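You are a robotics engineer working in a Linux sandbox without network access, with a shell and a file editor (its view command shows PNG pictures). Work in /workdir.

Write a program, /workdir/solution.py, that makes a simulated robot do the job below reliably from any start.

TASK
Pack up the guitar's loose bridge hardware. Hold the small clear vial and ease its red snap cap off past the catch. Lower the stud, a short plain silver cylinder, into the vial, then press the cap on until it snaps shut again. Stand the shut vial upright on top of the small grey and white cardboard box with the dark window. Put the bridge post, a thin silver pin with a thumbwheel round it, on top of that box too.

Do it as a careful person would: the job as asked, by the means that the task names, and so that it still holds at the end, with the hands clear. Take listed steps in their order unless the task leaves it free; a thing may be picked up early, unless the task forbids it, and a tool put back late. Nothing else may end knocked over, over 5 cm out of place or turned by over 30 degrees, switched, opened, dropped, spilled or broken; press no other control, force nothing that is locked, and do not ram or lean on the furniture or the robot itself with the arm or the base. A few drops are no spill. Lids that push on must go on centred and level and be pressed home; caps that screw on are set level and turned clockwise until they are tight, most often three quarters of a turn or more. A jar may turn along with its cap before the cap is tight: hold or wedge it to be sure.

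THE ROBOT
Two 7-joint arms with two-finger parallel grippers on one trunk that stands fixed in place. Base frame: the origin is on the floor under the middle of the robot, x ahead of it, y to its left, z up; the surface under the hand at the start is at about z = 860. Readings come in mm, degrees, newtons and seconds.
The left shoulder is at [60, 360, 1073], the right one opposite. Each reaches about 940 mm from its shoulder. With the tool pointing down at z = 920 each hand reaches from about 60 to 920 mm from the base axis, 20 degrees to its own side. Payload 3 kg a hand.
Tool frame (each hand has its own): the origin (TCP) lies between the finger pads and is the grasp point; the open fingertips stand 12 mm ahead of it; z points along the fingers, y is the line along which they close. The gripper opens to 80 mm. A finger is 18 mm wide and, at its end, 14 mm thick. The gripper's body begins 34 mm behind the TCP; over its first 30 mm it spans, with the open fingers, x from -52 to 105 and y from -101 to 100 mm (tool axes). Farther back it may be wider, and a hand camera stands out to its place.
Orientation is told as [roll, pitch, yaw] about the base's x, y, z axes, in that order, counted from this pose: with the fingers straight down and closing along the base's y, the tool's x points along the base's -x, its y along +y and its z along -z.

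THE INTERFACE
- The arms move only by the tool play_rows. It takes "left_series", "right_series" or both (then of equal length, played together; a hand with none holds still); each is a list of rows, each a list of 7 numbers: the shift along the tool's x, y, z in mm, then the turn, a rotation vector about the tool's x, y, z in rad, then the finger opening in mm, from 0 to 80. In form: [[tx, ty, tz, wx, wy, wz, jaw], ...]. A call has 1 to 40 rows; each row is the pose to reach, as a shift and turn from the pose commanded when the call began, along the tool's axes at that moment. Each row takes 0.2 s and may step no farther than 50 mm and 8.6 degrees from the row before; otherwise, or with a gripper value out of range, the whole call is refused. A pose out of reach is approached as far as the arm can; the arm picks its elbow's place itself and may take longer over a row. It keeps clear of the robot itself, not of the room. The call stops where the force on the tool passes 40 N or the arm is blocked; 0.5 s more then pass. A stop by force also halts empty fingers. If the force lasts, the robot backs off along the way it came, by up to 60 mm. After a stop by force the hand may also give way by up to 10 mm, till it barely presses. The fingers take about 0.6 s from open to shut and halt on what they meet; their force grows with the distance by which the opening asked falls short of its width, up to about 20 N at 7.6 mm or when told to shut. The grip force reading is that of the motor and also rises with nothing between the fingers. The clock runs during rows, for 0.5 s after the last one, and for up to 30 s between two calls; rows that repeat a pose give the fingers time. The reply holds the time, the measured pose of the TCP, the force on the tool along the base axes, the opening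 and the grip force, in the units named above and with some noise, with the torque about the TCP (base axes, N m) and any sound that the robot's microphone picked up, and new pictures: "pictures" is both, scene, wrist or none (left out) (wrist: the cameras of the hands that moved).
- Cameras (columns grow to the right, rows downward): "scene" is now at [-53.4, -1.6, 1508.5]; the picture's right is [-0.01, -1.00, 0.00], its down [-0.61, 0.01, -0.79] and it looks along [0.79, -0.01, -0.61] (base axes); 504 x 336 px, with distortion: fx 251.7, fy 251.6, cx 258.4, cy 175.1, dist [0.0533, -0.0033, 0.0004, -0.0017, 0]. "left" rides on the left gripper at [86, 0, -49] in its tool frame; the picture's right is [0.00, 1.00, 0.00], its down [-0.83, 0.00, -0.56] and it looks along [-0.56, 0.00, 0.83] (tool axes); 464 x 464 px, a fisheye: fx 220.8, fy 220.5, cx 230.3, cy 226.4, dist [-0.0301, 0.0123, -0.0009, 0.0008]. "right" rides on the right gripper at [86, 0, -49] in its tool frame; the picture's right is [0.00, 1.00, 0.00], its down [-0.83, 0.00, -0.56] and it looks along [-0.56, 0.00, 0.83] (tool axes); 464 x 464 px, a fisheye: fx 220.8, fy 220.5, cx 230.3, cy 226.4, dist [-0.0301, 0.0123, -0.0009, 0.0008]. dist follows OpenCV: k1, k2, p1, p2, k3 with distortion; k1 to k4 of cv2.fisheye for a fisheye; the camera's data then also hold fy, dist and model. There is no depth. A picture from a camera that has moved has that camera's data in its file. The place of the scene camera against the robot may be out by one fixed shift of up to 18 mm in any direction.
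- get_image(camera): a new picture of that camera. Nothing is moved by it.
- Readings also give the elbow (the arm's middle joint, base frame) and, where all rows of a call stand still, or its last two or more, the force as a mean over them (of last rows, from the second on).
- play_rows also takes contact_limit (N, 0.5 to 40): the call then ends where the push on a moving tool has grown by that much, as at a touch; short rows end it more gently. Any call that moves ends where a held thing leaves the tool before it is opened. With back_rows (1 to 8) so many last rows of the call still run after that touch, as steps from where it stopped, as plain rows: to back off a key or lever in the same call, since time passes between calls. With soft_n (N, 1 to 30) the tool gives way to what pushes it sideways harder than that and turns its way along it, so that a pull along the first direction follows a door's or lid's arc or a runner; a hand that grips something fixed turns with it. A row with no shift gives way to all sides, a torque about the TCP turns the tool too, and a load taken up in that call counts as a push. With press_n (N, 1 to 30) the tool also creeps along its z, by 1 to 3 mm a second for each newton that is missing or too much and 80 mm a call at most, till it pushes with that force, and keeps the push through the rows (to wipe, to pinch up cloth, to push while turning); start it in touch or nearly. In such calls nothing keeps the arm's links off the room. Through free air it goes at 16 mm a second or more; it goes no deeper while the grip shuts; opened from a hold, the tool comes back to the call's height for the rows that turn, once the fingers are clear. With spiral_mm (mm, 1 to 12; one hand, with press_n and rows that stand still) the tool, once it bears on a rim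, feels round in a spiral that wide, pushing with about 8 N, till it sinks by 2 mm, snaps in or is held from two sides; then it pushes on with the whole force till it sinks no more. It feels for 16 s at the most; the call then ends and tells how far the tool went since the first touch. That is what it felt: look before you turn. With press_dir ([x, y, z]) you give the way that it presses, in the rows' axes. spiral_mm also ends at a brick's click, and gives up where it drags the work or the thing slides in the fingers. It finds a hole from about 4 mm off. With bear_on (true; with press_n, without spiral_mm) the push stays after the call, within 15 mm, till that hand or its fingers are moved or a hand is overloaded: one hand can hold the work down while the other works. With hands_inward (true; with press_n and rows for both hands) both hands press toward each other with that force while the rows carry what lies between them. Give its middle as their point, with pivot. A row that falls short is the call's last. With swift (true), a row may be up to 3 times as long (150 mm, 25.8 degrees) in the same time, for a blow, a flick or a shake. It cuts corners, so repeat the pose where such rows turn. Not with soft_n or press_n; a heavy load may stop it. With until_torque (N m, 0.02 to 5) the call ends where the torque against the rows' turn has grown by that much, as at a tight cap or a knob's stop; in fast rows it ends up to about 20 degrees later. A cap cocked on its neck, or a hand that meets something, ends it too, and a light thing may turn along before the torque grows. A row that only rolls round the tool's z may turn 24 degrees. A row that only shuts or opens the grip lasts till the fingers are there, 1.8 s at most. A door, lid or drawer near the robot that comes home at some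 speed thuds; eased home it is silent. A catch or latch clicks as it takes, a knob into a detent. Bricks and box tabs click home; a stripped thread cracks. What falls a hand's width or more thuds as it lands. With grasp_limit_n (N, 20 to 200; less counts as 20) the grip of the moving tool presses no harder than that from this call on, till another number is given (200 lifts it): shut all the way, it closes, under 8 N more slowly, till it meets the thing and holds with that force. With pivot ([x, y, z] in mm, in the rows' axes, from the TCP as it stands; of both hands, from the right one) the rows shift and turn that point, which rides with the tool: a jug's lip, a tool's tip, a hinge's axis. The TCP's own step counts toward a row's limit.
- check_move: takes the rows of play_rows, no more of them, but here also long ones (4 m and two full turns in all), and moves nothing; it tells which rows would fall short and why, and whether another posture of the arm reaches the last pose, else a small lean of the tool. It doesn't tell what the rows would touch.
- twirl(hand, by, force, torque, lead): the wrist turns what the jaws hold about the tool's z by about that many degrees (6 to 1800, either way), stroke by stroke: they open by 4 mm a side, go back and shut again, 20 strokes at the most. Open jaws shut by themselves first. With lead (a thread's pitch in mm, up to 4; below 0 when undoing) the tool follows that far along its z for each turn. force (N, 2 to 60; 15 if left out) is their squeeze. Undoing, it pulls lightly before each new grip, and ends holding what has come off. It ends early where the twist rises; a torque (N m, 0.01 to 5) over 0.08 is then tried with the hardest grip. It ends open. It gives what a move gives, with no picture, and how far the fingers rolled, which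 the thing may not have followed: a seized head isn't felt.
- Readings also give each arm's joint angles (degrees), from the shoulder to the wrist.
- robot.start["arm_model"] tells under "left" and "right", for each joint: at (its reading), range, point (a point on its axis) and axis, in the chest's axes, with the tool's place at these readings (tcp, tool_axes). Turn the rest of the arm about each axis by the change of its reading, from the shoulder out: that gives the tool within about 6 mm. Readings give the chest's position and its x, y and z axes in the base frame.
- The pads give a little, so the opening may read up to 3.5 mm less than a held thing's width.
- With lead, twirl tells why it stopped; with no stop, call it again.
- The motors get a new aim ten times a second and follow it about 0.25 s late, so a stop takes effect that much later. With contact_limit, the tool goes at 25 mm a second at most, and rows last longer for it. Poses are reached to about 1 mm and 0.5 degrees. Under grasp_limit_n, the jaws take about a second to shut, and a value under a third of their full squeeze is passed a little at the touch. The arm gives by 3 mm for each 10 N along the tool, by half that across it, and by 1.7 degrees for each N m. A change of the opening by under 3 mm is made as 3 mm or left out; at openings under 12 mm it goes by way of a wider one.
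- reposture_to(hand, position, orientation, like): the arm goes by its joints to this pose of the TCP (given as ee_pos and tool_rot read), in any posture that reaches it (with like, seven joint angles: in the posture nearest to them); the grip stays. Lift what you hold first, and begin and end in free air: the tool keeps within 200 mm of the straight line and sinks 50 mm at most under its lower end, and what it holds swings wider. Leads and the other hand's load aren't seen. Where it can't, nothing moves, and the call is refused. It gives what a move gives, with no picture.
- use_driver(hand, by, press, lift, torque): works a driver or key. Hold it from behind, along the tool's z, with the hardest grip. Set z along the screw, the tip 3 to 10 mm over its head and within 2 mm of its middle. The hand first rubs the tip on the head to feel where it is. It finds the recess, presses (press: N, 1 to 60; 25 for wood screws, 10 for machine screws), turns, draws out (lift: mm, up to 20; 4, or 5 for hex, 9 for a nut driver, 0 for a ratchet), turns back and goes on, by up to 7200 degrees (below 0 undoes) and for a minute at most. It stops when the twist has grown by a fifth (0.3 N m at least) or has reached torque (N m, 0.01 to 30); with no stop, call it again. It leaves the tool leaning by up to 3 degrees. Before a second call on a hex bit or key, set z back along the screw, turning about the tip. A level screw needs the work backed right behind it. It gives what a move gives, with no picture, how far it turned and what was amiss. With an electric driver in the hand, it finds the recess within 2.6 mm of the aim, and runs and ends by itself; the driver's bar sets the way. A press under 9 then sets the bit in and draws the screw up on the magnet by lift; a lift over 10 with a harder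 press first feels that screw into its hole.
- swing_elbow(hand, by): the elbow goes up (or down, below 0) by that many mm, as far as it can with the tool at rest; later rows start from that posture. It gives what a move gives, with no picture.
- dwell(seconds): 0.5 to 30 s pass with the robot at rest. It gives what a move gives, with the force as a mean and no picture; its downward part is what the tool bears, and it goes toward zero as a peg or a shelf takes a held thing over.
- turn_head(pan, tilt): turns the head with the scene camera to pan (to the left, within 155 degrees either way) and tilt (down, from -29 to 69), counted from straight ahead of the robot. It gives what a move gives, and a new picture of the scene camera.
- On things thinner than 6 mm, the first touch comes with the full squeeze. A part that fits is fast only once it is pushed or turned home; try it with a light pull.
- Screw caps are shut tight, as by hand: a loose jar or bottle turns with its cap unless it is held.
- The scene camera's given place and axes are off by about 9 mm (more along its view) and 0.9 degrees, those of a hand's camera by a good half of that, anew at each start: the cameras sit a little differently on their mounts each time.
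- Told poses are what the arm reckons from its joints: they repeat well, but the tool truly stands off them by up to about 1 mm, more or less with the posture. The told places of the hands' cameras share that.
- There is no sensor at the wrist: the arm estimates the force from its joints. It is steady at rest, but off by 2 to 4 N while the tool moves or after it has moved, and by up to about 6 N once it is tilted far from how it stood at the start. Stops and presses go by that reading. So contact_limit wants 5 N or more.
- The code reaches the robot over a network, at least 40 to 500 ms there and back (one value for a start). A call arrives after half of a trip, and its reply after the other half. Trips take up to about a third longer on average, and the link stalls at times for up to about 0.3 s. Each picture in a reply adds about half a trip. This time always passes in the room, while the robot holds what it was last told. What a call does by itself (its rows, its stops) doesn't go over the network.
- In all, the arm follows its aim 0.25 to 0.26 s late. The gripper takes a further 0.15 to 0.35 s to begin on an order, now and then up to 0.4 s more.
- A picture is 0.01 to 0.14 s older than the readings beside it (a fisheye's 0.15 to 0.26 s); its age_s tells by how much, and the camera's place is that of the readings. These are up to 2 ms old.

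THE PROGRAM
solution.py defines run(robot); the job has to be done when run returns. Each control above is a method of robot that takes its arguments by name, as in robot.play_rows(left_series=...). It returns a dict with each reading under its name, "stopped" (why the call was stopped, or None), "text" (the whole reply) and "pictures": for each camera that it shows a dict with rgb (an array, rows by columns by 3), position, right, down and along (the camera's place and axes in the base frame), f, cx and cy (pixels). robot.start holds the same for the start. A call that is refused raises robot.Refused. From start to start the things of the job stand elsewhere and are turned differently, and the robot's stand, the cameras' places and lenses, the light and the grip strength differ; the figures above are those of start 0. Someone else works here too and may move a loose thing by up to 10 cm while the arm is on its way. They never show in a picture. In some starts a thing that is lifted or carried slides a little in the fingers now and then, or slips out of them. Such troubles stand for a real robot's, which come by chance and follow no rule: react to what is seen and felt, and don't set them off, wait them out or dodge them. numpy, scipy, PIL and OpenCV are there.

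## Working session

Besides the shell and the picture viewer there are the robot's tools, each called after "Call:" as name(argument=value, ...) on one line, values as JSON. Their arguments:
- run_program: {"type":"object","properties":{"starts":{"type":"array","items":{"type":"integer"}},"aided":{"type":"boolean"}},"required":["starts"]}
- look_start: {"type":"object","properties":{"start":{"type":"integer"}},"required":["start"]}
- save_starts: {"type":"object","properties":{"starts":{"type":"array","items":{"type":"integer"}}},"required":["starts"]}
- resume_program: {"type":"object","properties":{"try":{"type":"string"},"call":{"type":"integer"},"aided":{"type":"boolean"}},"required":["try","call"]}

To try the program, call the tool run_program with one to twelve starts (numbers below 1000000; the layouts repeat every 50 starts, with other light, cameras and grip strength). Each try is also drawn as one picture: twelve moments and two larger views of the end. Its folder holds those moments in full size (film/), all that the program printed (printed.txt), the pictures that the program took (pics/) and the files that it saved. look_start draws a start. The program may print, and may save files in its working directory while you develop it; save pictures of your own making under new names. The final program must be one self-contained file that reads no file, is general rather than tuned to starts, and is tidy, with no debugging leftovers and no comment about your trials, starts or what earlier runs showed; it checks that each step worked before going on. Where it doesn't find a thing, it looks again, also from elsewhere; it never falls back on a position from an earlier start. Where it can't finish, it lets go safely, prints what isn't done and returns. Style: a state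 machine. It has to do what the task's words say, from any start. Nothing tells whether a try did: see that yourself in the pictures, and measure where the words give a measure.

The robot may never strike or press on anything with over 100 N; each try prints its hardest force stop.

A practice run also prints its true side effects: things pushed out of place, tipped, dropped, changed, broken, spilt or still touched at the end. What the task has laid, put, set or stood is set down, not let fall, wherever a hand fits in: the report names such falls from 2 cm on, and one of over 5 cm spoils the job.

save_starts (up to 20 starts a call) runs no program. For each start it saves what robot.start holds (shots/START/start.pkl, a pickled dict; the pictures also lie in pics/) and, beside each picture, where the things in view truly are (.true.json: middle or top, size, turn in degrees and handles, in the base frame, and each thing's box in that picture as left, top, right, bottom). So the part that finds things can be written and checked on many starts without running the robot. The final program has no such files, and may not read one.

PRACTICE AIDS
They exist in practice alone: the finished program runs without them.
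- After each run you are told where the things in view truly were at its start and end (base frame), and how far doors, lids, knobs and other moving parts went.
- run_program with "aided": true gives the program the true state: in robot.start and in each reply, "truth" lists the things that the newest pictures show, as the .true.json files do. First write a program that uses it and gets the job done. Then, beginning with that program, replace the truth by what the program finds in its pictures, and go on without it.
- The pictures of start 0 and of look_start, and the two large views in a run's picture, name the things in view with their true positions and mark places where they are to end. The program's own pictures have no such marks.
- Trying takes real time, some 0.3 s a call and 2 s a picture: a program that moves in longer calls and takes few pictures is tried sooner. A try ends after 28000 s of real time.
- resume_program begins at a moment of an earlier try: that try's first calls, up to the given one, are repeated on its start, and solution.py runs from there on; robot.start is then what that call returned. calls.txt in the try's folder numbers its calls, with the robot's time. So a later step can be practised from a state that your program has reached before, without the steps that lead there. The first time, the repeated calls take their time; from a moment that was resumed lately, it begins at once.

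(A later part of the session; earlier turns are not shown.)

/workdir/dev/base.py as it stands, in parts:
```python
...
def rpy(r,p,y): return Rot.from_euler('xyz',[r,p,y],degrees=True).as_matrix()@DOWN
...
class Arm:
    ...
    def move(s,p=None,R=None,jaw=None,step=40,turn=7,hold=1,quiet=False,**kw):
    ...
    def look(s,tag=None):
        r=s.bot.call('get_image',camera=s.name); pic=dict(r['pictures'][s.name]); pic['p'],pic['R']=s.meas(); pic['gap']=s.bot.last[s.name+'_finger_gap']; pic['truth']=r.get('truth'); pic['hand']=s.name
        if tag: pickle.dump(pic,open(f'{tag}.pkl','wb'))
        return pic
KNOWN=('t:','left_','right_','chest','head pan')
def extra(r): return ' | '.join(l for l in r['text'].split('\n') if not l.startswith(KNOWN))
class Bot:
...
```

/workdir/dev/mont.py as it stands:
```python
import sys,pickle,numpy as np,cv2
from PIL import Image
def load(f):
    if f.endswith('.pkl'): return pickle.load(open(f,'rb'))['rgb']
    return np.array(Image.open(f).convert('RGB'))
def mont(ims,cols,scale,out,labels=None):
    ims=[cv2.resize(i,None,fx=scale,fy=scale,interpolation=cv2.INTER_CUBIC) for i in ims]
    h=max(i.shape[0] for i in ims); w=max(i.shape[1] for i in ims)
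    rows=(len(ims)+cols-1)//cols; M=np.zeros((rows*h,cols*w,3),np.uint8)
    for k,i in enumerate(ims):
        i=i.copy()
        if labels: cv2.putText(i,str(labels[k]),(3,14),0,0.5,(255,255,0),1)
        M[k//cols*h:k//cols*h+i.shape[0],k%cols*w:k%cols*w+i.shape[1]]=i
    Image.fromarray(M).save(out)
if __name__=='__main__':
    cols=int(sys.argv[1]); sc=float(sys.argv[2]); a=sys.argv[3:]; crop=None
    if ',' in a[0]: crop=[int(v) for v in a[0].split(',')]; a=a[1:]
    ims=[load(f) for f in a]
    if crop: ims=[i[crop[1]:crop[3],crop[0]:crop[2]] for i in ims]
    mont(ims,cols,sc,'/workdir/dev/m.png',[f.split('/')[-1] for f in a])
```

View /workdir/dev/m.png

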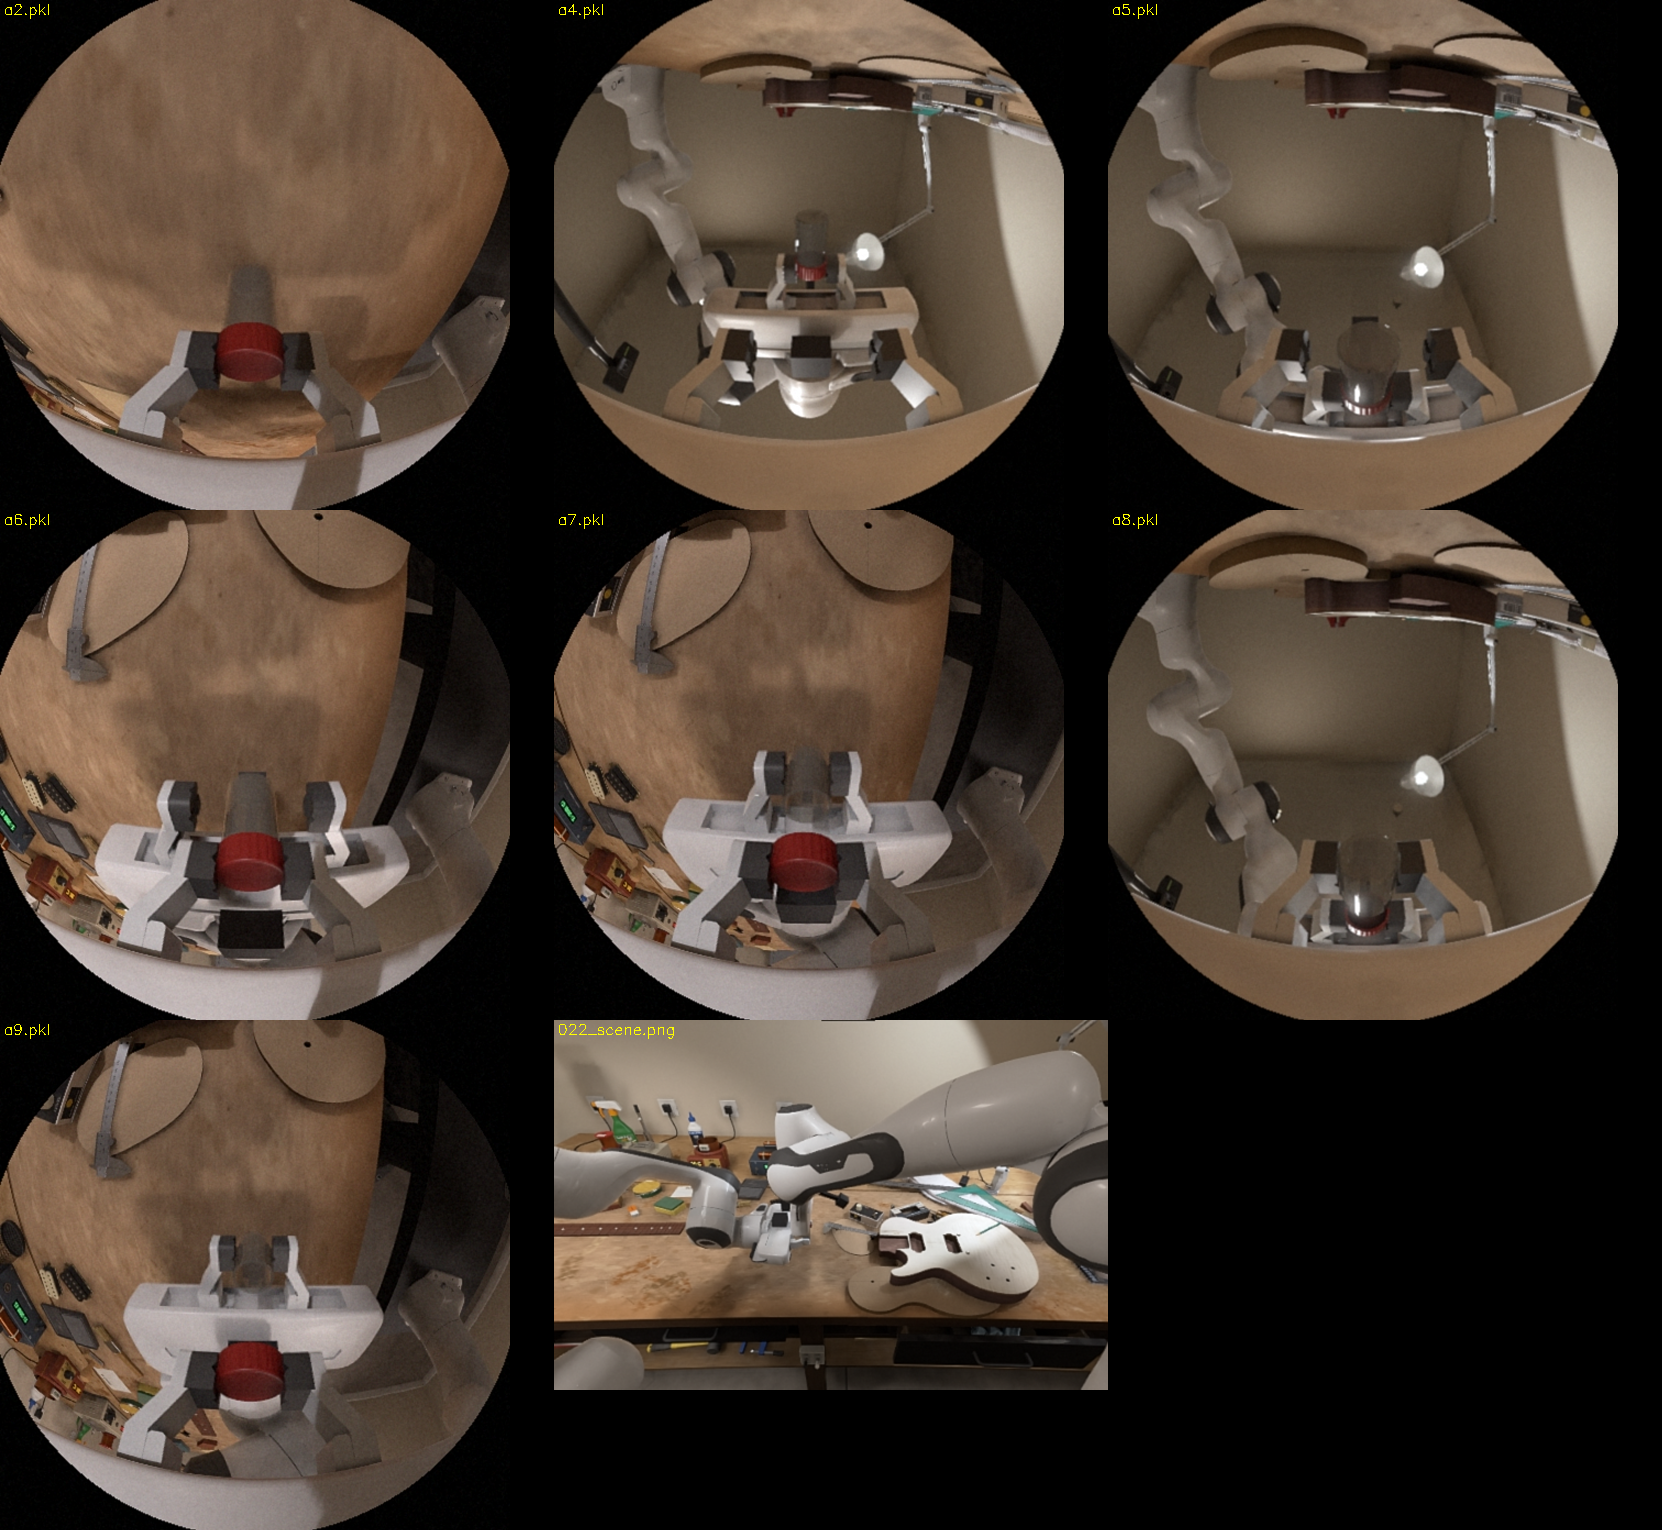

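```bash
cd /workdir; sed -i "s/KNOWN=('t:','left_','right_','chest','head pan')/KNOWN=('t:','left_','right_','chest','head pan','left joints','right joints')/" dev/base.py; cat > solution.py <<'E'
import sys; sys.path.insert(0,'/workdir/dev')
from base import *
def run(robot):
    b=Bot(robot); L,R=b.L,b.Rr; L.jaw=0; R.jaw=0
    c=lambda n:np.array(b.T[n]['centre'])
    def show(*ns):
        for n in ns: t=b.T[n]; print('   TRUE',n,t['centre'],t['size'],t['yaw'],t['tilt'],t['foot_top_z'])
    W=np.array([500,80,1010.])
    L.move(W+[0,150,0])
    R.move([500,70,1000],rpy(0,0,90))
    R.move([500,70,880],step=30)
    R.move([500,70,868],step=3,contact_limit=5); R.look('b0'); show('red vial cap')
    R.move(jaw=40,hold=2); R.move([500,70,930]); R.look('b1'); show('red vial cap')
    R.move([560,0,1030])
    R.move([797,-210,1000],rpy(0,0,22),jaw=30); R.move([797,-210,881],step=25); R.look('b2')
    R.move(jaw=0,hold=2); R.look('b3'); show('tailpiece stud')
    R.move([797,-210,1000]); R.look('b4'); show('tailpiece stud')
    R.move([600,-30,1080],rpy(0,0,90)); L.move(W)
    R.move(W+[0,0,60]); R.look('b5'); show('tailpiece stud','fret wire vial')
    R.move(W+[0,0,30],step=3,contact_limit=5); R.look('b6'); show('tailpiece stud','fret wire vial')
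    R.move(R.p+[0,0,1.5]); R.move(jaw=22,hold=3); R.look('b7'); show('tailpiece stud','fret wire vial')
    R.move(W+[0,0,80],jaw=40);  R.look('b8'); L.look('b9')
    L.move(W+[0,150,0])
    R.move([500,70,930]); R.move([500,70,874],step=20); R.move(jaw=0,hold=2); R.look('b10')
    R.move([500,70,1080]); L.move(W); R.move(W+[0,0,45]); R.look('b11'); show('red vial cap','fret wire vial')
E
```

```text
(no output)
```

Call:
resume_program(try="004_start0", call=37, aided=true)

```text
start 0: the program ran to its end; ended at 85 s after 37 calls; force stops 0; side effects: fret vial is still touched; fret vial/cap is still touched; picture: runs/005_start0/film.png
truly, at the start (base frame, mm): fret wire vial middle [500.0, 100.0, 878.0], turned -90.0 degrees; tailpiece stud middle [797.0, -210.0, 868.0], turned -90.0 degrees; bridge box middle [748.0, -262.0, 876.0], turned -68.0 degrees; bridge post middle [601.0, 375.0, 867.0], turned 117.0 degrees; red vial cap middle [500.0, 100.0, 902.0], turned -90.0 degrees; unfinished guitar body middle [548.0, -340.0, 899.0], turned -95.0 degrees; box flap middle [723.0, -203.0, 877.0], turned to -0.0 degrees (shut 0.0, open 150.0); body routing template middle [470.0, -238.0, 868.0], turned -90.0 degrees; test box level knob middle [752.0, -78.0, 903.0], turned to 0.0 degrees (shut 0.0, open 270.0); green pencil middle [609.0, -467.0, 925.0], turned 121.0 degrees; pickup test box middle [739.0, -103.0, 880.0], turned -122.0 degrees; drill chuck key middle [732.0, -351.0, 869.0], turned -180.0 degrees; cavity cover template middle [645.0, -50.0, 862.0], turned -90.0 degrees; vernier caliper middle [662.0, -42.0, 866.0], turned -106.0 degrees; small yellow screwdriver middle [743.0, -367.0, 866.0], turned 43.0 degrees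; maple headstock veneer middle [695.0, 380.0, 861.0], turned -93.0 degrees
truly, at the end (base frame, mm): fret wire vial middle [500.0, 79.0, 1012.0], turned -90.0 degrees; tailpiece stud middle [499.0, 81.0, 1005.0], turned -35.0 degrees; bridge box middle [748.0, -262.0, 876.0], turned -68.0 degrees; red vial cap middle [500.0, 80.0, 1047.0], turned -90.0 degrees; cavity cover template middle [645.0, -50.0, 862.0], turned -90.0 degrees; caliper slider middle [684.0, 11.0, 867.0], slid to -0.0 (shut 0.0, open 110.0); vernier caliper middle [662.0, -42.0, 866.0], turned -106.0 degrees; test box toggle switch middle [703.0, -130.0, 908.0], turned to 32.0 degrees (shut 32.0, open -32.0); test box level knob middle [752.0, -78.0, 903.0], turned to 0.0 degrees (shut 0.0, open 270.0); pickup test box middle [739.0, -103.0, 880.0], turned -122.0 degrees; body routing template middle [470.0, -238.0, 868.0], turned -90.0 degrees; black humbucker pickup middle [820.0, 220.0, 869.0], turned -69.0 degrees; box flap middle [723.0, -203.0, 877.0], turned to -0.0 degrees (shut 0.0, open 150.0); ceiling spotlight switch middle [348.0, 93.0, 610.0], turned to 28.0 degrees (shut -28.0, open 28.0); bench lamp switch middle [348.0, 57.0, 610.0], turned to 28.0 degrees (shut -28.0, open 28.0); middle bench drawer middle [553.0, 400.0, 731.0], slid to 0.0 (shut 0.0, open 340.0)
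truly, parts that move: box flap turns from 0 (shut) to 150 (open) degrees: -0 at the start, -0 to -0 on the way, -0 at the end; test box level knob turns from 0 (shut) to 270 (open) degrees: 0 at the start, 0 to 0 on the way, 0 at the end; middle bench drawer slides from 0 (shut) to 340 (open) mm: 0 at the start, 0 to 0 on the way, 0 at the end; caliper slider slides from 0 (shut) to 110 (open) mm: -0 at the start, -0 to -0 on the way, -0 at the end; ceiling spotlight switch turns from -28 (shut) to 28 (open) degrees: 28 at the start, 28 to 28 on the way, 28 at the end; bench lamp switch turns from -28 (shut) to 28 (open) degrees: 28 at the start, 28 to 28 on the way, 28 at the end; test box toggle switch turns from 32 (shut) to -32 (open) degrees: 32 at the start, 32 to 32 on the way, 32 at the end
1056.0] [14.0, 14.0, 16.0] -35.0 1 [1048.0, 1064.0]
   TRUE fret wire vial [500.0, 80.0, 1013.0] [25.0, 23.0, 36.0] -90.0 0 [995.0, 1030.0]
right t 68.9 cmd [ 500.   80. 1040.] err [-0.6  0.6  3.4] [ 0.  -0.2  0.1] F [1.3, -0.3, 2.3] T [0.12, 0.19, 0.01] gap 13.3 20.1 stop stopped in row 11 (right hand): the force on the tool changed by as much as was asked; the commanded pose now lies on the row's line, as far along as the tool got stopped in row 11 (right hand): the force on the tool changed by as much as was asked; the commanded pose now lies on the row's line, as far along as the tool got
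   TRUE tailpiece stud [499.0, 81.0, 1030.0] [14.0, 14.0, 16.0] -34.0 1 [1022.0, 1038.0]
   TRUE fret wire vial [500.0, 79.0, 1013.0] [25.0, 23.0, 36.0] -90.0 0 [995.0, 1030.0]
right t 70.0 cmd [ 499.4   80.6 1044.9] err [-0.3 -0.2 -0.2] [-0.1 -0.   0. ] F [0.9, -0.1, 1.0] T [0.09, 0.14, 0.04] gap 13.3 20.0 stop None 
right t 71.6 cmd [ 499.4   80.6 1044.9] err [-0.3 -0.2 -0.1] [-0.1 -0.   0. ] F [1.0, -0.1, 1.2] T [0.09, 0.14, 0.04] gap 22.2 0.0 stop None 
   TRUE tailpiece stud [499.0, 81.0, 1006.0] [14.0, 14.0, 16.0] -34.0 0 [998.0, 1014.0]
   TRUE fret wire vial [500.0, 80.0, 1013.0] [25.0, 23.0, 36.0] -90.0 0 [995.0, 1030.0]
right t 73.0 cmd [ 500.   80. 1090.] err [0.3 0.  0.2] [0. 0. 0.] F [2.2, 0.4, -0.8] T [-0.16, 0.39, -0.01] gap 40.2 0.1 stop None 
left t 74.8 cmd [ 500.  230. 1010.] err [-0.6 -0.1 -0.1] [-0.  -0.   0.1] F [-2.4, -1.0, -0.2] T [-0.13, -0.04, 0.51] gap 23.0 20.4 stop None 
right t 76.6 cmd [500.  70. 930.] err [-0.4 -0.4  0.2] [-0.1 -0.   0. ] F [0.0, 0.0, -0.5] T [-0.06, 0.2, 0.08] gap 40.2 0.0 stop None 
right t 78.0 cmd [500.  70. 874.] err [ 0.  -0.4  0.1] [-0.1 -0.   0. ] F [1.0, 0.5, 0.7] T [0.0, 0.26, 0.06] gap 40.2 0.1 stop None 
right t 79.6 cmd [500.  70. 874.] err [ 0.  -0.4  0.2] [0. 0. 0.] F [0.9, 0.5, 0.6] T [0.0, 0.25, 0.06] gap 22.6 19.6 stop None 
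right t 81.8 cmd [ 500.   70. 1080.] err [-0.5 -0.7  0. ] [0. 0. 0.] F [0.6, -0.7, -0.3] T [0.09, 0.2, 0.01] gap 22.6 20.1 stop None 
left t 83.4 cmd [ 500.   80. 1010.] err [-0.3 -0.6 -0.5] [-0. -0.  0.] F [-2.1, -1.3, 0.4] T [-0.16, 0.06, 0.28] gap 23.0 19.7 stop None 
right t 84.4 cmd [ 500.   80. 1055.] err [-0.6 -0.1 -0.2] [-0.1  0.1 -0. ] F [1.9, -0.3, 0.3] T [-0.03, 0.24, 0.07] gap 22.6 20.5 stop None 
   TRUE red vial cap [500.0, 80.0, 1047.0] [25.0, 23.0, 12.0] -90.0 0 [1041.0, 1053.0]
   TRUE fret wire vial [500.0, 79.0, 1012.0] [25.0, 23.0, 36.0] -90.0 0 [995.0, 1030.0]
```

```bash
cd /workdir/runs/005_start0; cut -c1-200 printed.txt | head -24; python3 ../../dev/mont.py 4 1.7 120,170,360,420 b0.pkl b1.pkl b2.pkl b3.pkl b4.pkl b5.pkl b6.pkl b7.pkl b8.pkl b9.pkl b10.pkl b11.pkl; tail -3 calls.txt
```

```text
left t 42.7 cmd [ 500.  230. 1010.] err [-0.4  0.2 -0.1] [-0.  -0.1  0.1] F [-1.7, 0.6, -0.3] T [-0.2, 0.04, 0.22] gap 23.0 19.8 stop None 
right t 44.1 cmd [ 500.   70. 1000.] err [-0.7 -0.2 -0.4] [-0.1  0.4 -0. ] F [1.4, -0.6, 0.5] T [0.07, 0.28, -0.03] gap 22.6 20.3 stop None 
right t 45.7 cmd [500.  70. 880.] err [-0.6 -0.3 -0.8] [-0.1  0.4 -0. ] F [0.2, -0.1, -0.2] T [-0.1, 0.26, 0.07] gap 22.6 19.8 stop None 
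right t 47.1 cmd [500.  70. 868.] err [-0.4 -0.3  5.3] [0.  0.4 0. ] F [0.9, 0.3, 1.4] T [0.04, 0.36, 0.06] gap 22.6 19.4 stop stopped in row 4 (right hand): the force on the tool changed by as much a
   TRUE red vial cap [499.0, 69.0, 866.0] [25.0, 23.0, 12.0] -90.0 0 [860.0, 872.0]
right t 48.9 cmd [499.6  69.7 873.3] err [0.  0.  0.1] [0. 0. 0.] F [0.8, 0.2, 1.5] T [0.04, 0.32, 0.06] gap 39.8 0.0 stop None 
right t 50.1 cmd [500.  70. 930.] err [-0.4  0.4  0.1] [0. 0. 0.] F [1.1, 0.0, -1.1] T [-0.11, 0.22, 0.01] gap 39.8 0.1 stop None 
   TRUE red vial cap [499.0, 69.0, 866.0] [25.0, 23.0, 12.0] -90.0 0 [860.0, 872.0]
right t 51.8 cmd [ 560.    0. 1030.] err [-1.2 -0.3 -0.2] [0. 0. 0.] F [1.4, 0.7, -0.8] T [-0.07, 0.28, -0.02] gap 39.8 0.1 stop None 
right t 54.8 cmd [ 797. -210. 1000.] err [-1.1 -0.1  1. ] [-0.2 -0.4 -0.1] F [0.8, 0.2, 0.2] T [0.01, 0.26, -0.1] gap 29.6 0.1 stop None 
right t 56.5 cmd [ 797. -210.  881.] err [-1.   0.2  0.7] [-0.2 -0.3 -0.1] F [1.4, 0.9, 0.7] T [-0.13, 0.42, -0.05] gap 29.6 0.1 stop None 
right t 58.3 cmd [ 797. -210.  881.] err [-1.   0.2  0.8] [-0.2 -0.4 -0.1] F [1.3, 0.9, 0.7] T [-0.12, 0.41, -0.05] gap 13.3 19.8 stop None 
   TRUE tailpiece stud [796.0, -210.0, 868.0] [14.0, 14.0, 16.0] -90.0 0 [860.0, 876.0]
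right t 59.8 cmd [ 797. -210. 1000.] err [-0.9 -0.3  1.2] [-0.1 -0.3 -0.1] F [1.2, 0.2, -1.0] T [-0.15, 0.26, 0.01] gap 13.3 19.5 stop None 
   TRUE tailpiece stud [797.0, -211.0, 987.0] [14.0, 14.0, 16.0] -103.0 1 [979.0, 995.0]
right t 62.8 cmd [ 600.  -30. 1080.] err [-1.  -0.1 -0.2] [-0.1 -0.2 -0.4] F [2.0, 0.5, 0.0] T [-0.02, 0.31, -0.07] gap 13.3 20.1 stop None 
left t 64.4 cmd [ 500.   80. 1010.] err [-0.1 -0.3 -0.3] [-0.   0.  -0.1] F [-1.8, -1.2, -0.3] T [-0.14, 0.1, 0.45] gap 23.0 20.2 stop None 
right t 66.0 cmd [ 500.   80. 1070.] err [-1.2  0.4  0. ] [-0.1 -0.1  0.1] F [1.6, -1.1, -1.9] T [0.1, 0.31, -0.01] gap 13.3 20.4 stop None 
   TRUE tailpiece stud [499.0, 81.0, 1056.0] [14.0, 14.0, 16.0] -35.0 1 [1048.0, 1064.0]
   TRUE fret wire vial [500.0, 80.0, 1013.0] [25.0, 23.0, 36.0] -90.0 0 [995.0, 1030.0]
right t 68.9 cmd [ 500.   80. 1040.] err [-0.6  0.6  3.4] [ 0.  -0.2  0.1] F [1.3, -0.3, 2.3] T [0.12, 0.19, 0.01] gap 13.3 20.1 stop stopped in row 11 (right hand): the force on the tool changed by a
   TRUE tailpiece stud [499.0, 81.0, 1030.0] [14.0, 14.0, 16.0] -34.0 1 [1022.0, 1038.0]
   TRUE fret wire vial [500.0, 79.0, 1013.0] [25.0, 23.0, 36.0] -90.0 0 [995.0, 1030.0]
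right t 70.0 cmd [ 499.4   80.6 1044.9] err [-0.3 -0.2 -0.2] [-0.1 -0.   0. ] F [0.9, -0.1, 1.0] T [0.09, 0.14, 0.04] gap 13.3 20.0 stop None 
72 83.4 s play_rows
73 84.4 s play_rows
74 84.5 s get_image
```

View /workdir/dev/m.png

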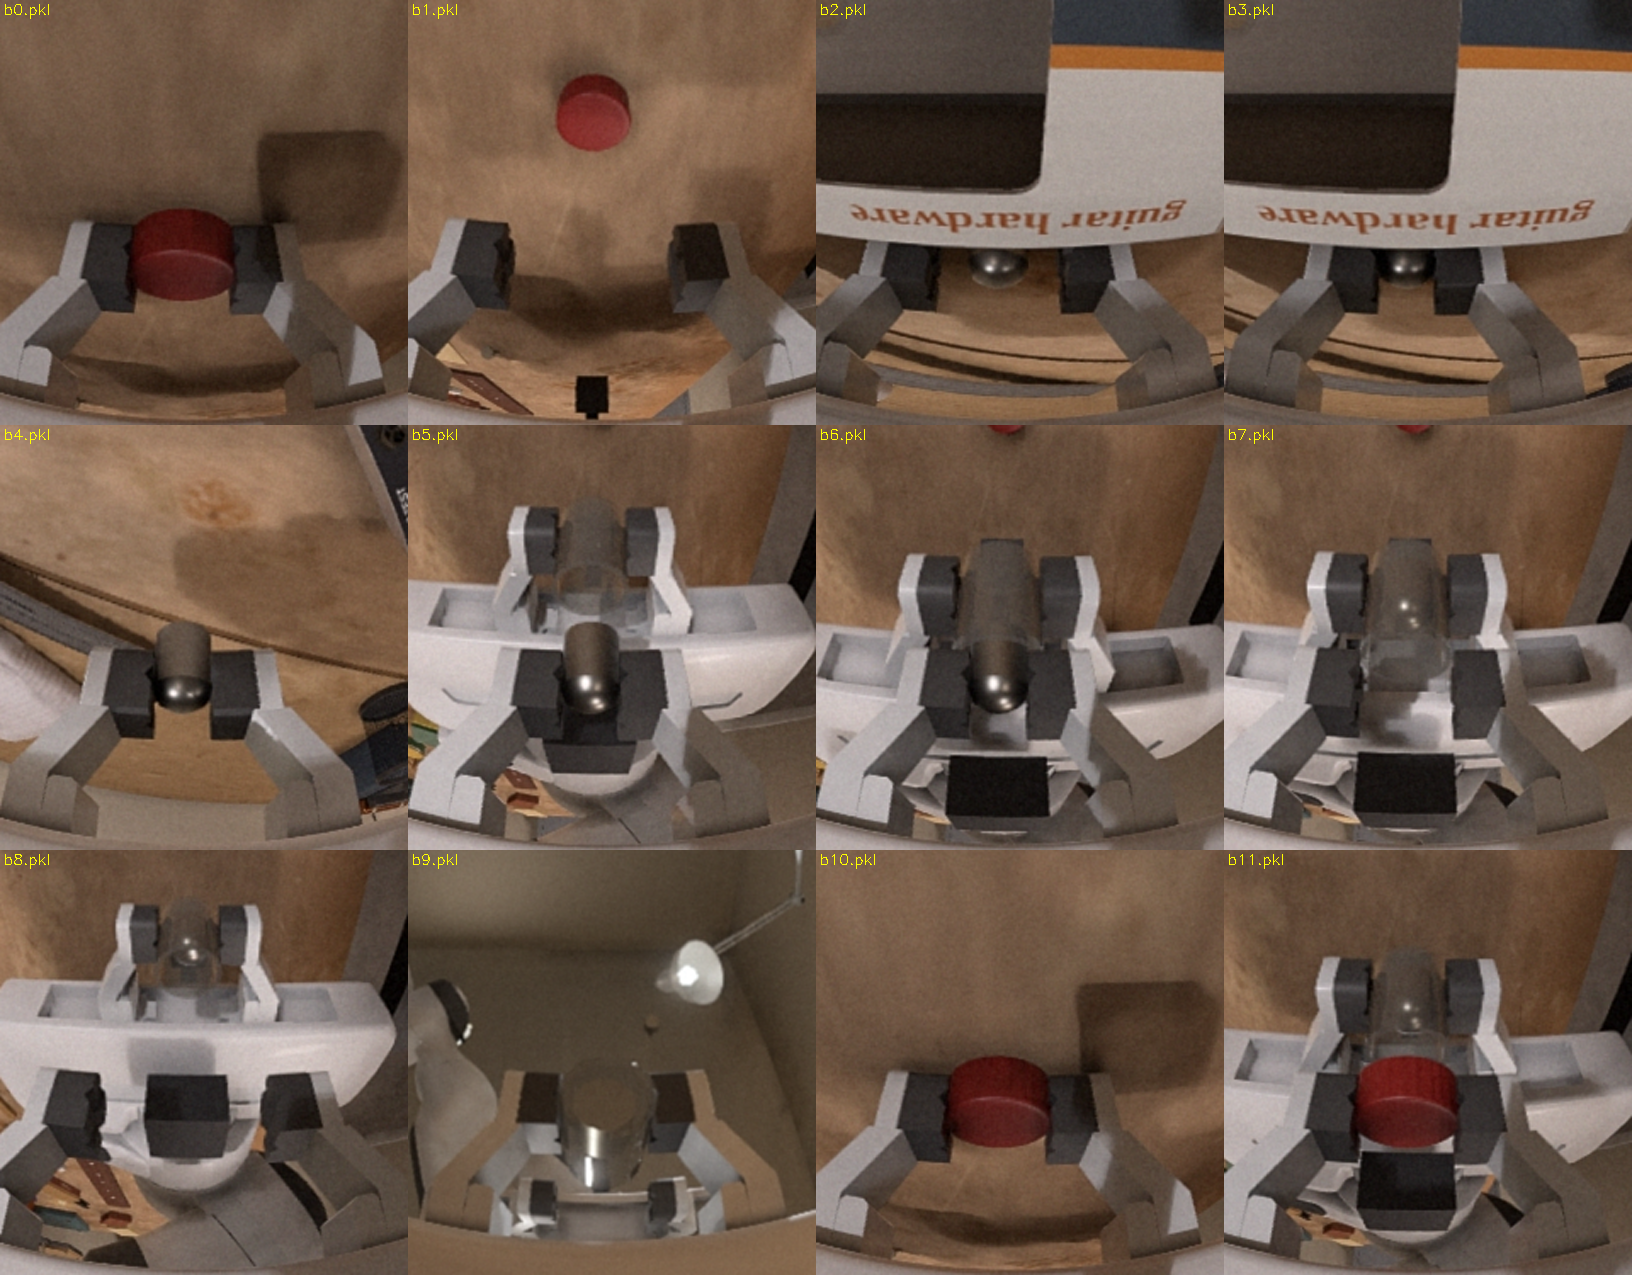

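```bash
cd /workdir; cat > solution.py <<'E'
import sys; sys.path.insert(0,'/workdir/dev')
from base import *
def run(robot):
    b=Bot(robot); L,R=b.L,b.Rr; L.jaw=0; R.jaw=0
    def show(*ns):
        for n in ns: t=b.T[n]; print('   TRUE',n,t['centre'],t['yaw'],t['tilt'],t['foot_top_z'],end='')
        print()
    P=R.p.copy()
    for off in [(0,0),(0,1.5),(0,-2.5),(3.5,0),(0,5)]:
        print('OFFSET',off)
        R.move(P+[*off,0],quiet=True)
        R.move(P+[*off,-9],quiet=True,step=3)
        for k in range(7):
            r=R.move(R.p+[0,0,-2],quiet=True); print('  cmd',R.p.round(1),'R',r['right_ee_pos'],r['right_wrist_force'],'L',r['left_ee_pos'],r['left_wrist_force'],extra(r))
            if 'heard' in r['text'] or r['right_wrist_force'][2]>19: break
        R.look(); show('red vial cap','fret wire vial')
        for k in range(7):
            r=R.move(R.p+[0,0,3],quiet=True); print('  up ',R.p.round(1),'R',r['right_ee_pos'],r['right_wrist_force'],'L',r['left_ee_pos'],r['left_wrist_force'],extra(r))
            if 'pop' in r['text']: break
        R.look(); show('red vial cap','fret wire vial')
E
```

```text
(no output)
```

Call:
resume_program(try="005_start0", call=74, aided=true)

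```text
start 0: the program ran to its end; ended at 157 s after 78 calls; force stops 0; side effects: fret vial is still touched; fret vial/cap is still touched; picture: runs/006_start0/film.png
truly, at the start (base frame, mm): fret wire vial middle [500.0, 100.0, 878.0], turned -90.0 degrees; tailpiece stud middle [797.0, -210.0, 868.0], turned -90.0 degrees; bridge box middle [748.0, -262.0, 876.0], turned -68.0 degrees; bridge post middle [601.0, 375.0, 867.0], turned 117.0 degrees; red vial cap middle [500.0, 100.0, 902.0], turned -90.0 degrees; unfinished guitar body middle [548.0, -340.0, 899.0], turned -95.0 degrees; box flap middle [723.0, -203.0, 877.0], turned to -0.0 degrees (shut 0.0, open 150.0); body routing template middle [470.0, -238.0, 868.0], turned -90.0 degrees; test box level knob middle [752.0, -78.0, 903.0], turned to 0.0 degrees (shut 0.0, open 270.0); green pencil middle [609.0, -467.0, 925.0], turned 121.0 degrees; pickup test box middle [739.0, -103.0, 880.0], turned -122.0 degrees; drill chuck key middle [732.0, -351.0, 869.0], turned -180.0 degrees; cavity cover template middle [645.0, -50.0, 862.0], turned -90.0 degrees; vernier caliper middle [662.0, -42.0, 866.0], turned -106.0 degrees; small yellow screwdriver middle [743.0, -367.0, 866.0], turned 43.0 degrees; maple headstock veneer middle [695.0, 380.0, 861.0], turned -93.0 degrees
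truly, at the end (base frame, mm): fret wire vial middle [499.0, 80.0, 1014.0], turned -90.0 degrees; tailpiece stud middle [498.0, 80.0, 1007.0], turned -31.0 degrees; bridge box middle [748.0, -262.0, 876.0], turned -68.0 degrees; red vial cap middle [499.0, 84.0, 1045.0], turned -90.0 degrees; cavity cover template middle [645.0, -50.0, 862.0], turned -90.0 degrees; caliper slider middle [684.0, 11.0, 867.0], slid to -0.0 (shut 0.0, open 110.0); vernier caliper middle [662.0, -42.0, 866.0], turned -106.0 degrees; test box toggle switch middle [703.0, -130.0, 908.0], turned to 32.0 degrees (shut 32.0, open -32.0); test box level knob middle [752.0, -78.0, 903.0], turned to 0.0 degrees (shut 0.0, open 270.0); pickup test box middle [739.0, -103.0, 880.0], turned -122.0 degrees; body routing template middle [470.0, -238.0, 868.0], turned -90.0 degrees; black humbucker pickup middle [820.0, 220.0, 869.0], turned -69.0 degrees; box flap middle [723.0, -203.0, 877.0], turned to -0.0 degrees (shut 0.0, open 150.0); ceiling spotlight switch middle [348.0, 93.0, 610.0], turned to 28.0 degrees (shut -28.0, open 28.0); bench lamp switch middle [348.0, 57.0, 610.0], turned to 28.0 degrees (shut -28.0, open 28.0); middle bench drawer middle [553.0, 400.0, 731.0], slid to 0.0 (shut 0.0, open 340.0)
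truly, parts that move: box flap turns from 0 (shut) to 150 (open) degrees: -0 at the start, -0 to -0 on the way, -0 at the end; test box level knob turns from 0 (shut) to 270 (open) degrees: 0 at the start, 0 to 0 on the way, 0 at the end; caliper slider slides from 0 (shut) to 110 (open) mm: -0 at the start, -0 to -0 on the way, -0 at the end; test box toggle switch turns from 32 (shut) to -32 (open) degrees: 32 at the start, 32 to 32 on the way, 32 at the end; ceiling spotlight switch turns from -28 (shut) to 28 (open) degrees: 28 at the start, 28 to 28 on the way, 28 at the end; bench lamp switch turns from -28 (shut) to 28 (open) degrees: 28 at the start, 28 to 28 on the way, 28 at the end; middle bench drawer slides from 0 (shut) to 340 (open) mm: 0 at the start, 0 to 0 on the way, 0 at the end
, 80.0, 1008.7] [-1.8, -0.8, -5.9] 
  up  [ 502.8   79.4 1045.1] R [503.2, 79.8, 1046.0] [1.6, 1.8, 2.0] L [499.6, 79.8, 1009.2] [-2.2, -0.8, -2.2] 
  up  [ 502.8   79.4 1048.1] R [503.1, 79.5, 1048.0] [1.1, 0.9, -0.8] L [499.7, 79.9, 1009.5] [-2.2, -0.6, 0.4] 
  up  [ 502.8   79.4 1051.1] R [503.2, 79.6, 1051.1] [0.5, 0.1, -1.0] L [499.7, 79.9, 1009.4] [-2.2, -0.6, 0.4] 
  up  [ 502.8   79.4 1054.1] R [503.2, 79.5, 1054.2] [0.9, 1.0, -1.2] L [499.7, 79.9, 1009.4] [-2.2, -0.6, 0.4] 
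   TRUE red vial cap [503.0, 79.0, 1045.0] -90.0 0 [1039.0, 1051.0]   TRUE fret wire vial [499.0, 80.0, 1014.0] -90.0 0 [996.0, 1031.0]
OFFSET (0, 5)
  cmd [ 499.3   84.4 1045.1] R [499.8, 84.6, 1046.0] [1.1, 0.7, 3.2] L [499.6, 79.9, 1009.1] [-2.0, -0.7, -1.5] 
  cmd [ 499.3   84.4 1043.1] R [499.8, 84.6, 1045.4] [0.8, 0.3, 7.2] L [499.8, 80.2, 1008.8] [-2.0, -0.3, -4.8] 
  cmd [ 499.3   84.4 1041.1] R [499.9, 84.8, 1045.0] [0.0, 0.0, 9.4] L [499.8, 80.2, 1008.5] [-1.6, 0.0, -6.5] 
  cmd [ 499.3   84.4 1039.1] R [500.1, 84.9, 1044.5] [-0.3, 1.1, 12.4] L [499.5, 79.6, 1007.8] [-1.3, -0.5, -9.3] 
  cmd [ 499.3   84.4 1037.1] R [500.1, 85.2, 1044.0] [0.1, 0.4, 15.1] L [499.5, 79.8, 1007.4] [-1.0, 0.1, -12.5] 
  cmd [ 499.3   84.4 1035.1] R [499.7, 85.1, 1043.4] [0.9, 0.4, 17.7] L [499.4, 80.1, 1007.2] [-1.5, 0.1, -15.2] 
  cmd [ 499.3   84.4 1033.1] R [500.0, 85.5, 1043.0] [-0.3, -0.4, 20.2] L [499.6, 80.4, 1006.8] [-0.3, 1.3, -17.7] 
   TRUE red vial cap [500.0, 86.0, 1034.0] -90.0 0 [1028.0, 1040.0]   TRUE fret wire vial [499.0, 80.0, 1011.0] -90.0 0 [993.0, 1029.0]
  up  [ 499.3   84.4 1036.1] R [500.1, 85.3, 1044.2] [0.8, 0.2, 14.9] L [499.4, 79.9, 1007.7] [-1.6, 0.6, -12.9] 
  up  [ 499.3   84.4 1039.1] R [500.2, 85.2, 1044.7] [0.4, 1.1, 11.4] L [499.8, 79.9, 1008.1] [-0.8, -0.3, -9.8] 
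  up  [ 499.3   84.4 1042.1] R [500.1, 85.1, 1045.6] [1.1, 1.9, 6.2] L [499.6, 79.8, 1008.7] [-1.4, 0.0, -5.8] 
  up  [ 499.3   84.4 1045.1] R [499.6, 84.6, 1046.1] [2.0, 1.8, 2.5] L [499.6, 79.7, 1009.2] [-2.6, -0.7, -2.2] 
  up  [ 499.3   84.4 1048.1] R [499.4, 84.6, 1047.8] [1.2, 1.0, -0.3] L [499.6, 80.1, 1009.6] [-1.8, -0.2, 0.3] 
  up  [ 499.3   84.4 1051.1] R [499.5, 84.6, 1051.2] [0.8, 0.6, -0.9] L [499.5, 80.1, 1009.5] [-1.8, -0.1, 0.3] 
  up  [ 499.3   84.4 1054.1] R [499.4, 84.5, 1054.3] [0.5, -0.2, -1.7] L [499.6, 80.1, 1009.5] [-1.8, -0.1, 0.3] 
   TRUE red vial cap [499.0, 84.0, 1045.0] -90.0 0 [1039.0, 1051.0]   TRUE fret wire vial [499.0, 80.0, 1014.0] -90.0 0 [996.0, 1031.0]
```

```bash
cd /workdir; cut -c1-170 runs/006_start0/printed.txt
```

```text
OFFSET (0, 0)
  cmd [ 499.3   79.4 1045.1] R [499.6, 79.9, 1047.3] [0.3, -0.2, 5.4] L [499.4, 80.1, 1008.8] [-1.1, -0.7, 1.2] 
  cmd [ 499.3   79.4 1043.1] R [499.7, 80.1, 1046.4] [-0.1, -0.6, 8.1] L [499.5, 80.2, 1008.4] [-0.8, -0.2, -0.2] 
  cmd [ 499.3   79.4 1041.1] R [499.9, 80.2, 1046.0] [-0.7, -0.7, 10.5] L [499.7, 80.6, 1008.1] [-0.4, -0.2, -2.9] 
  cmd [ 499.3   79.4 1039.1] R [499.5, 80.3, 1045.1] [-1.2, 0.1, 11.7] L [499.7, 80.4, 1007.8] [0.7, -0.7, -4.7] heard: snap
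   TRUE red vial cap [500.0, 80.0, 1036.0] -90.0 0 [1030.0, 1042.0]   TRUE fret wire vial [500.0, 80.0, 1012.0] -90.0 0 [994.0, 1030.0]
  up  [ 499.3   79.4 1042.1] R [499.6, 79.7, 1045.8] [-0.1, 0.1, 7.8] L [499.8, 79.7, 1008.5] [-0.1, -1.1, -1.2] 
  up  [ 499.3   79.4 1045.1] R [499.5, 79.7, 1046.5] [0.5, -0.2, 3.5] L [499.7, 80.0, 1009.4] [-0.8, -0.4, 0.2] 
  up  [ 499.3   79.4 1048.1] R [499.3, 79.7, 1047.7] [1.2, 0.3, -1.3] L [499.6, 79.6, 1010.0] [-1.7, -0.5, 1.8] 
  up  [ 499.3   79.4 1051.1] R [499.3, 79.3, 1048.9] [1.6, 0.3, -7.4] L [499.4, 79.3, 1011.4] [-1.6, -1.1, 8.0] 
  up  [ 499.3   79.4 1054.1] R [499.3, 79.6, 1054.1] [-0.3, 0.4, 1.0] L [499.7, 79.9, 1009.6] [-1.0, -1.0, 1.7] heard: pop
   TRUE red vial cap [499.0, 79.0, 1045.0] -90.0 0 [1039.0, 1051.0]   TRUE fret wire vial [499.0, 80.0, 1014.0] -90.0 0 [996.0, 1031.0]
OFFSET (0, 1.5)
  cmd [ 499.3   80.9 1045.1] R [499.7, 81.0, 1047.4] [1.0, -0.6, 5.5] L [499.5, 80.6, 1008.9] [-1.6, -0.9, 2.1] 
  cmd [ 499.3   80.9 1043.1] R [499.8, 81.0, 1046.9] [0.5, -1.1, 8.2] L [499.5, 80.6, 1008.5] [-1.3, -0.7, 0.8] 
  cmd [ 499.3   80.9 1041.1] R [500.0, 81.4, 1046.3] [-0.3, -1.5, 10.6] L [499.8, 80.6, 1008.2] [-0.3, -0.3, -1.6] 
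  cmd [ 499.3   80.9 1039.1] R [499.9, 81.2, 1045.1] [-1.3, -2.5, 11.9] L [500.2, 81.3, 1007.6] [0.8, 1.1, -3.1] heard: snap
   TRUE red vial cap [500.0, 81.0, 1036.0] -90.0 0 [1030.0, 1042.0]   TRUE fret wire vial [500.0, 81.0, 1012.0] -90.0 0 [994.0, 1029.0]
  up  [ 499.3   80.9 1042.1] R [499.9, 80.9, 1045.8] [-0.7, -1.9, 8.5] L [500.0, 80.9, 1008.5] [0.0, 1.5, 0.0] 
  up  [ 499.3   80.9 1045.1] R [499.8, 80.7, 1046.8] [-0.1, -1.4, 4.5] L [499.9, 80.4, 1009.4] [0.0, 1.2, 1.5] 
  up  [ 499.3   80.9 1048.1] R [499.4, 80.4, 1047.5] [1.1, -1.9, -1.4] L [499.6, 80.5, 1010.1] [-0.8, 1.4, 1.8] 
  up  [ 499.3   80.9 1051.1] R [499.5, 80.0, 1048.7] [1.8, -1.2, -6.9] L [499.7, 80.2, 1011.3] [-1.3, 0.6, 7.4] 
  up  [ 499.3   80.9 1054.1] R [499.5, 81.2, 1054.9] [1.6, 0.9, -0.8] L [499.7, 79.9, 1009.8] [-0.4, -0.7, 1.6] heard: pop
   TRUE red vial cap [500.0, 81.0, 1046.0] -90.0 0 [1040.0, 1052.0]   TRUE fret wire vial [499.0, 80.0, 1014.0] -90.0 0 [996.0, 1031.0]
OFFSET (0, -2.5)
  cmd [ 499.3   76.9 1045.1] R [500.0, 77.5, 1047.5] [1.1, -1.0, 6.0] L [499.9, 80.3, 1008.9] [-0.1, -0.6, 2.0] 
  cmd [ 499.3   76.9 1043.1] R [500.1, 77.1, 1047.0] [1.2, -0.3, 8.8] L [499.9, 80.0, 1008.4] [-0.5, -1.0, 0.7] 
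  cmd [ 499.3   76.9 1041.1] R [499.7, 77.4, 1046.2] [1.6, -1.2, 11.4] L [499.3, 79.9, 1008.2] [-1.0, -0.5, -2.4] 
  cmd [ 499.3   76.9 1039.1] R [500.2, 77.7, 1044.7] [1.0, -2.2, 12.7] L [499.6, 80.2, 1008.2] [-0.4, 0.5, -2.7] 
  cmd [ 499.3   76.9 1037.1] R [499.8, 77.7, 1044.4] [1.7, -1.0, 14.8] L [499.3, 79.8, 1007.9] [-0.9, 0.1, -4.8] heard: snap
   TRUE red vial cap [500.0, 78.0, 1035.0] -90.0 0 [1029.0, 1042.0]   TRUE fret wire vial [499.0, 80.0, 1012.0] -90.0 0 [994.0, 1030.0]
  up  [ 499.3   76.9 1040.1] R [499.7, 78.6, 1045.6] [0.7, 0.6, 10.3] L [499.5, 79.3, 1008.4] [-0.3, -2.2, -2.5] 
  up  [ 499.3   76.9 1043.1] R [499.1, 78.6, 1046.3] [1.2, 1.1, 5.7] L [499.6, 79.0, 1009.4] [-1.2, -3.5, 1.1] 
  up  [ 499.3   76.9 1046.1] R [499.3, 78.5, 1047.3] [1.1, 1.6, 2.9] L [499.4, 78.7, 1010.2] [-1.1, -4.6, 0.7] 
  up  [ 499.3   76.9 1049.1] R [499.1, 77.6, 1048.5] [2.5, 3.0, -2.1] L [499.1, 77.8, 1011.4] [-2.6, -4.9, 1.5] 
  up  [ 499.3   76.9 1052.1] R [498.8, 77.9, 1049.5] [2.9, 3.3, -5.4] L [499.2, 77.6, 1012.1] [-3.0, -4.0, 4.6] 
  up  [ 499.3   76.9 1055.1] R [498.9, 77.6, 1050.5] [2.3, 3.6, -8.3] L [499.3, 77.4, 1012.8] [-2.7, -4.5, 7.4] 
  up  [ 499.3   76.9 1058.1] R [499.5, 76.9, 1058.3] [1.0, 1.7, -0.7] L [499.5, 80.0, 1009.7] [-2.0, -1.5, -0.6] heard: pop
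   TRUE red vial cap [500.0, 77.0, 1049.0] -90.0 0 [1043.0, 1055.0]   TRUE fret wire vial [499.0, 80.0, 1014.0] -90.0 0 [996.0, 1031.0]
OFFSET (3.5, 0)
  cmd [ 502.8   79.4 1045.1] R [503.1, 79.9, 1045.8] [0.8, 0.9, 3.6] L [499.6, 79.9, 1009.0] [-1.6, -1.1, -3.4] 
  cmd [ 502.8   79.4 1043.1] R [503.1, 79.6, 1045.6] [1.4, 1.8, 5.2] L [499.6, 79.7, 1008.9] [-1.7, -1.3, -4.7] 
  cmd [ 502.8   79.4 1041.1] R [503.4, 79.9, 1045.1] [0.9, 1.1, 8.0] L [499.6, 80.3, 1008.4] [-1.2, -0.8, -7.4] 
  cmd [ 502.8   79.4 1039.1] R [503.4, 79.9, 1044.5] [0.8, 1.6, 11.3] L [499.6, 80.2, 1007.9] [-0.6, -1.1, -11.0] 
  cmd [ 502.8   79.4 1037.1] R [503.6, 80.3, 1044.2] [0.7, 1.1, 14.2] L [499.6, 80.2, 1007.5] [0.0, -0.5, -13.0] 
  cmd [ 502.8   79.4 1035.1] R [503.8, 80.3, 1043.6] [1.1, 1.1, 16.9] L [499.4, 80.0, 1007.0] [-0.8, -0.8, -15.6] 
  cmd [ 502.8   79.4 1033.1] R [503.9, 80.5, 1043.3] [0.7, 0.6, 19.1] L [499.6, 80.2, 1006.9] [-0.4, -0.8, -17.7] 
   TRUE red vial cap [504.0, 80.0, 1034.0] -90.0 0 [1028.0, 1040.0]   TRUE fret wire vial [499.0, 80.0, 1011.0] -90.0 0 [993.0, 1029.0]
  up  [ 502.8   79.4 1036.1] R [503.8, 80.2, 1044.3] [1.5, 1.1, 14.8] L [499.4, 79.9, 1007.6] [-1.0, -1.3, -13.3] 
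  up  [ 502.8   79.4 1039.1] R [503.7, 80.2, 1044.8] [1.7, 2.0, 10.5] L [499.4, 79.7, 1008.1] [-2.0, -1.8, -10.1] 
  up  [ 502.8   79.4 1042.1] R [503.9, 79.9, 1045.6] [1.8, 1.7, 5.9] L [499.6, 80.0, 1008.7] [-1.8, -0.8, -5.9] 
  up  [ 502.8   79.4 1045.1] R [503.2, 79.8, 1046.0] [1.6, 1.8, 2.0] L [499.6, 79.8, 1009.2] [-2.2, -0.8, -2.2] 
  up  [ 502.8   79.4 1048.1] R [503.1, 79.5, 1048.0] [1.1, 0.9, -0.8] L [499.7, 79.9, 1009.5] [-2.2, -0.6, 0.4] 
  up  [ 502.8   79.4 1051.1] R [503.2, 79.6, 1051.1] [0.5, 0.1, -1.0] L [499.7, 79.9, 1009.4] [-2.2, -0.6, 0.4] 
  up  [ 502.8   79.4 1054.1] R [503.2, 79.5, 1054.2] [0.9, 1.0, -1.2] L [499.7, 79.9, 1009.4] [-2.2, -0.6, 0.4] 
   TRUE red vial cap [503.0, 79.0, 1045.0] -90.0 0 [1039.0, 1051.0]   TRUE fret wire vial [499.0, 80.0, 1014.0] -90.0 0 [996.0, 1031.0]
OFFSET (0, 5)
  cmd [ 499.3   84.4 1045.1] R [499.8, 84.6, 1046.0] [1.1, 0.7, 3.2] L [499.6, 79.9, 1009.1] [-2.0, -0.7, -1.5] 
  cmd [ 499.3   84.4 1043.1] R [499.8, 84.6, 1045.4] [0.8, 0.3, 7.2] L [499.8, 80.2, 1008.8] [-2.0, -0.3, -4.8] 
  cmd [ 499.3   84.4 1041.1] R [499.9, 84.8, 1045.0] [0.0, 0.0, 9.4] L [499.8, 80.2, 1008.5] [-1.6, 0.0, -6.5] 
  cmd [ 499.3   84.4 1039.1] R [500.1, 84.9, 1044.5] [-0.3, 1.1, 12.4] L [499.5, 79.6, 1007.8] [-1.3, -0.5, -9.3] 
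  cmd [ 499.3   84.4 1037.1] R [500.1, 85.2, 1044.0] [0.1, 0.4, 15.1] L [499.5, 79.8, 1007.4] [-1.0, 0.1, -12.5] 
  cmd [ 499.3   84.4 1035.1] R [499.7, 85.1, 1043.4] [0.9, 0.4, 17.7] L [499.4, 80.1, 1007.2] [-1.5, 0.1, -15.2] 
  cmd [ 499.3   84.4 1033.1] R [500.0, 85.5, 1043.0] [-0.3, -0.4, 20.2] L [499.6, 80.4, 1006.8] [-0.3, 1.3, -17.7] 
   TRUE red vial cap [500.0, 86.0, 1034.0] -90.0 0 [1028.0, 1040.0]   TRUE fret wire vial [499.0, 80.0, 1011.0] -90.0 0 [993.0, 1029.0]
  up  [ 499.3   84.4 1036.1] R [500.1, 85.3, 1044.2] [0.8, 0.2, 14.9] L [499.4, 79.9, 1007.7] [-1.6, 0.6, -12.9] 
  up  [ 499.3   84.4 1039.1] R [500.2, 85.2, 1044.7] [0.4, 1.1, 11.4] L [499.8, 79.9, 1008.1] [-0.8, -0.3, -9.8] 
  up  [ 499.3   84.4 1042.1] R [500.1, 85.1, 1045.6] [1.1, 1.9, 6.2] L [499.6, 79.8, 1008.7] [-1.4, 0.0, -5.8] 
  up  [ 499.3   84.4 1045.1] R [499.6, 84.6, 1046.1] [2.0, 1.8, 2.5] L [499.6, 79.7, 1009.2] [-2.6, -0.7, -2.2] 
  up  [ 499.3   84.4 1048.1] R [499.4, 84.6, 1047.8] [1.2, 1.0, -0.3] L [499.6, 80.1, 1009.6] [-1.8, -0.2, 0.3] 
  up  [ 499.3   84.4 1051.1] R [499.5, 84.6, 1051.2] [0.8, 0.6, -0.9] L [499.5, 80.1, 1009.5] [-1.8, -0.1, 0.3] 
  up  [ 499.3   84.4 1054.1] R [499.4, 84.5, 1054.3] [0.5, -0.2, -1.7] L [499.6, 80.1, 1009.5] [-1.8, -0.1, 0.3] 
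   TRUE red vial cap [499.0, 84.0, 1045.0] -90.0 0 [1039.0, 1051.0]   TRUE fret wire vial [499.0, 80.0, 1014.0] -90.0 0 [996.0, 1031.0]
```

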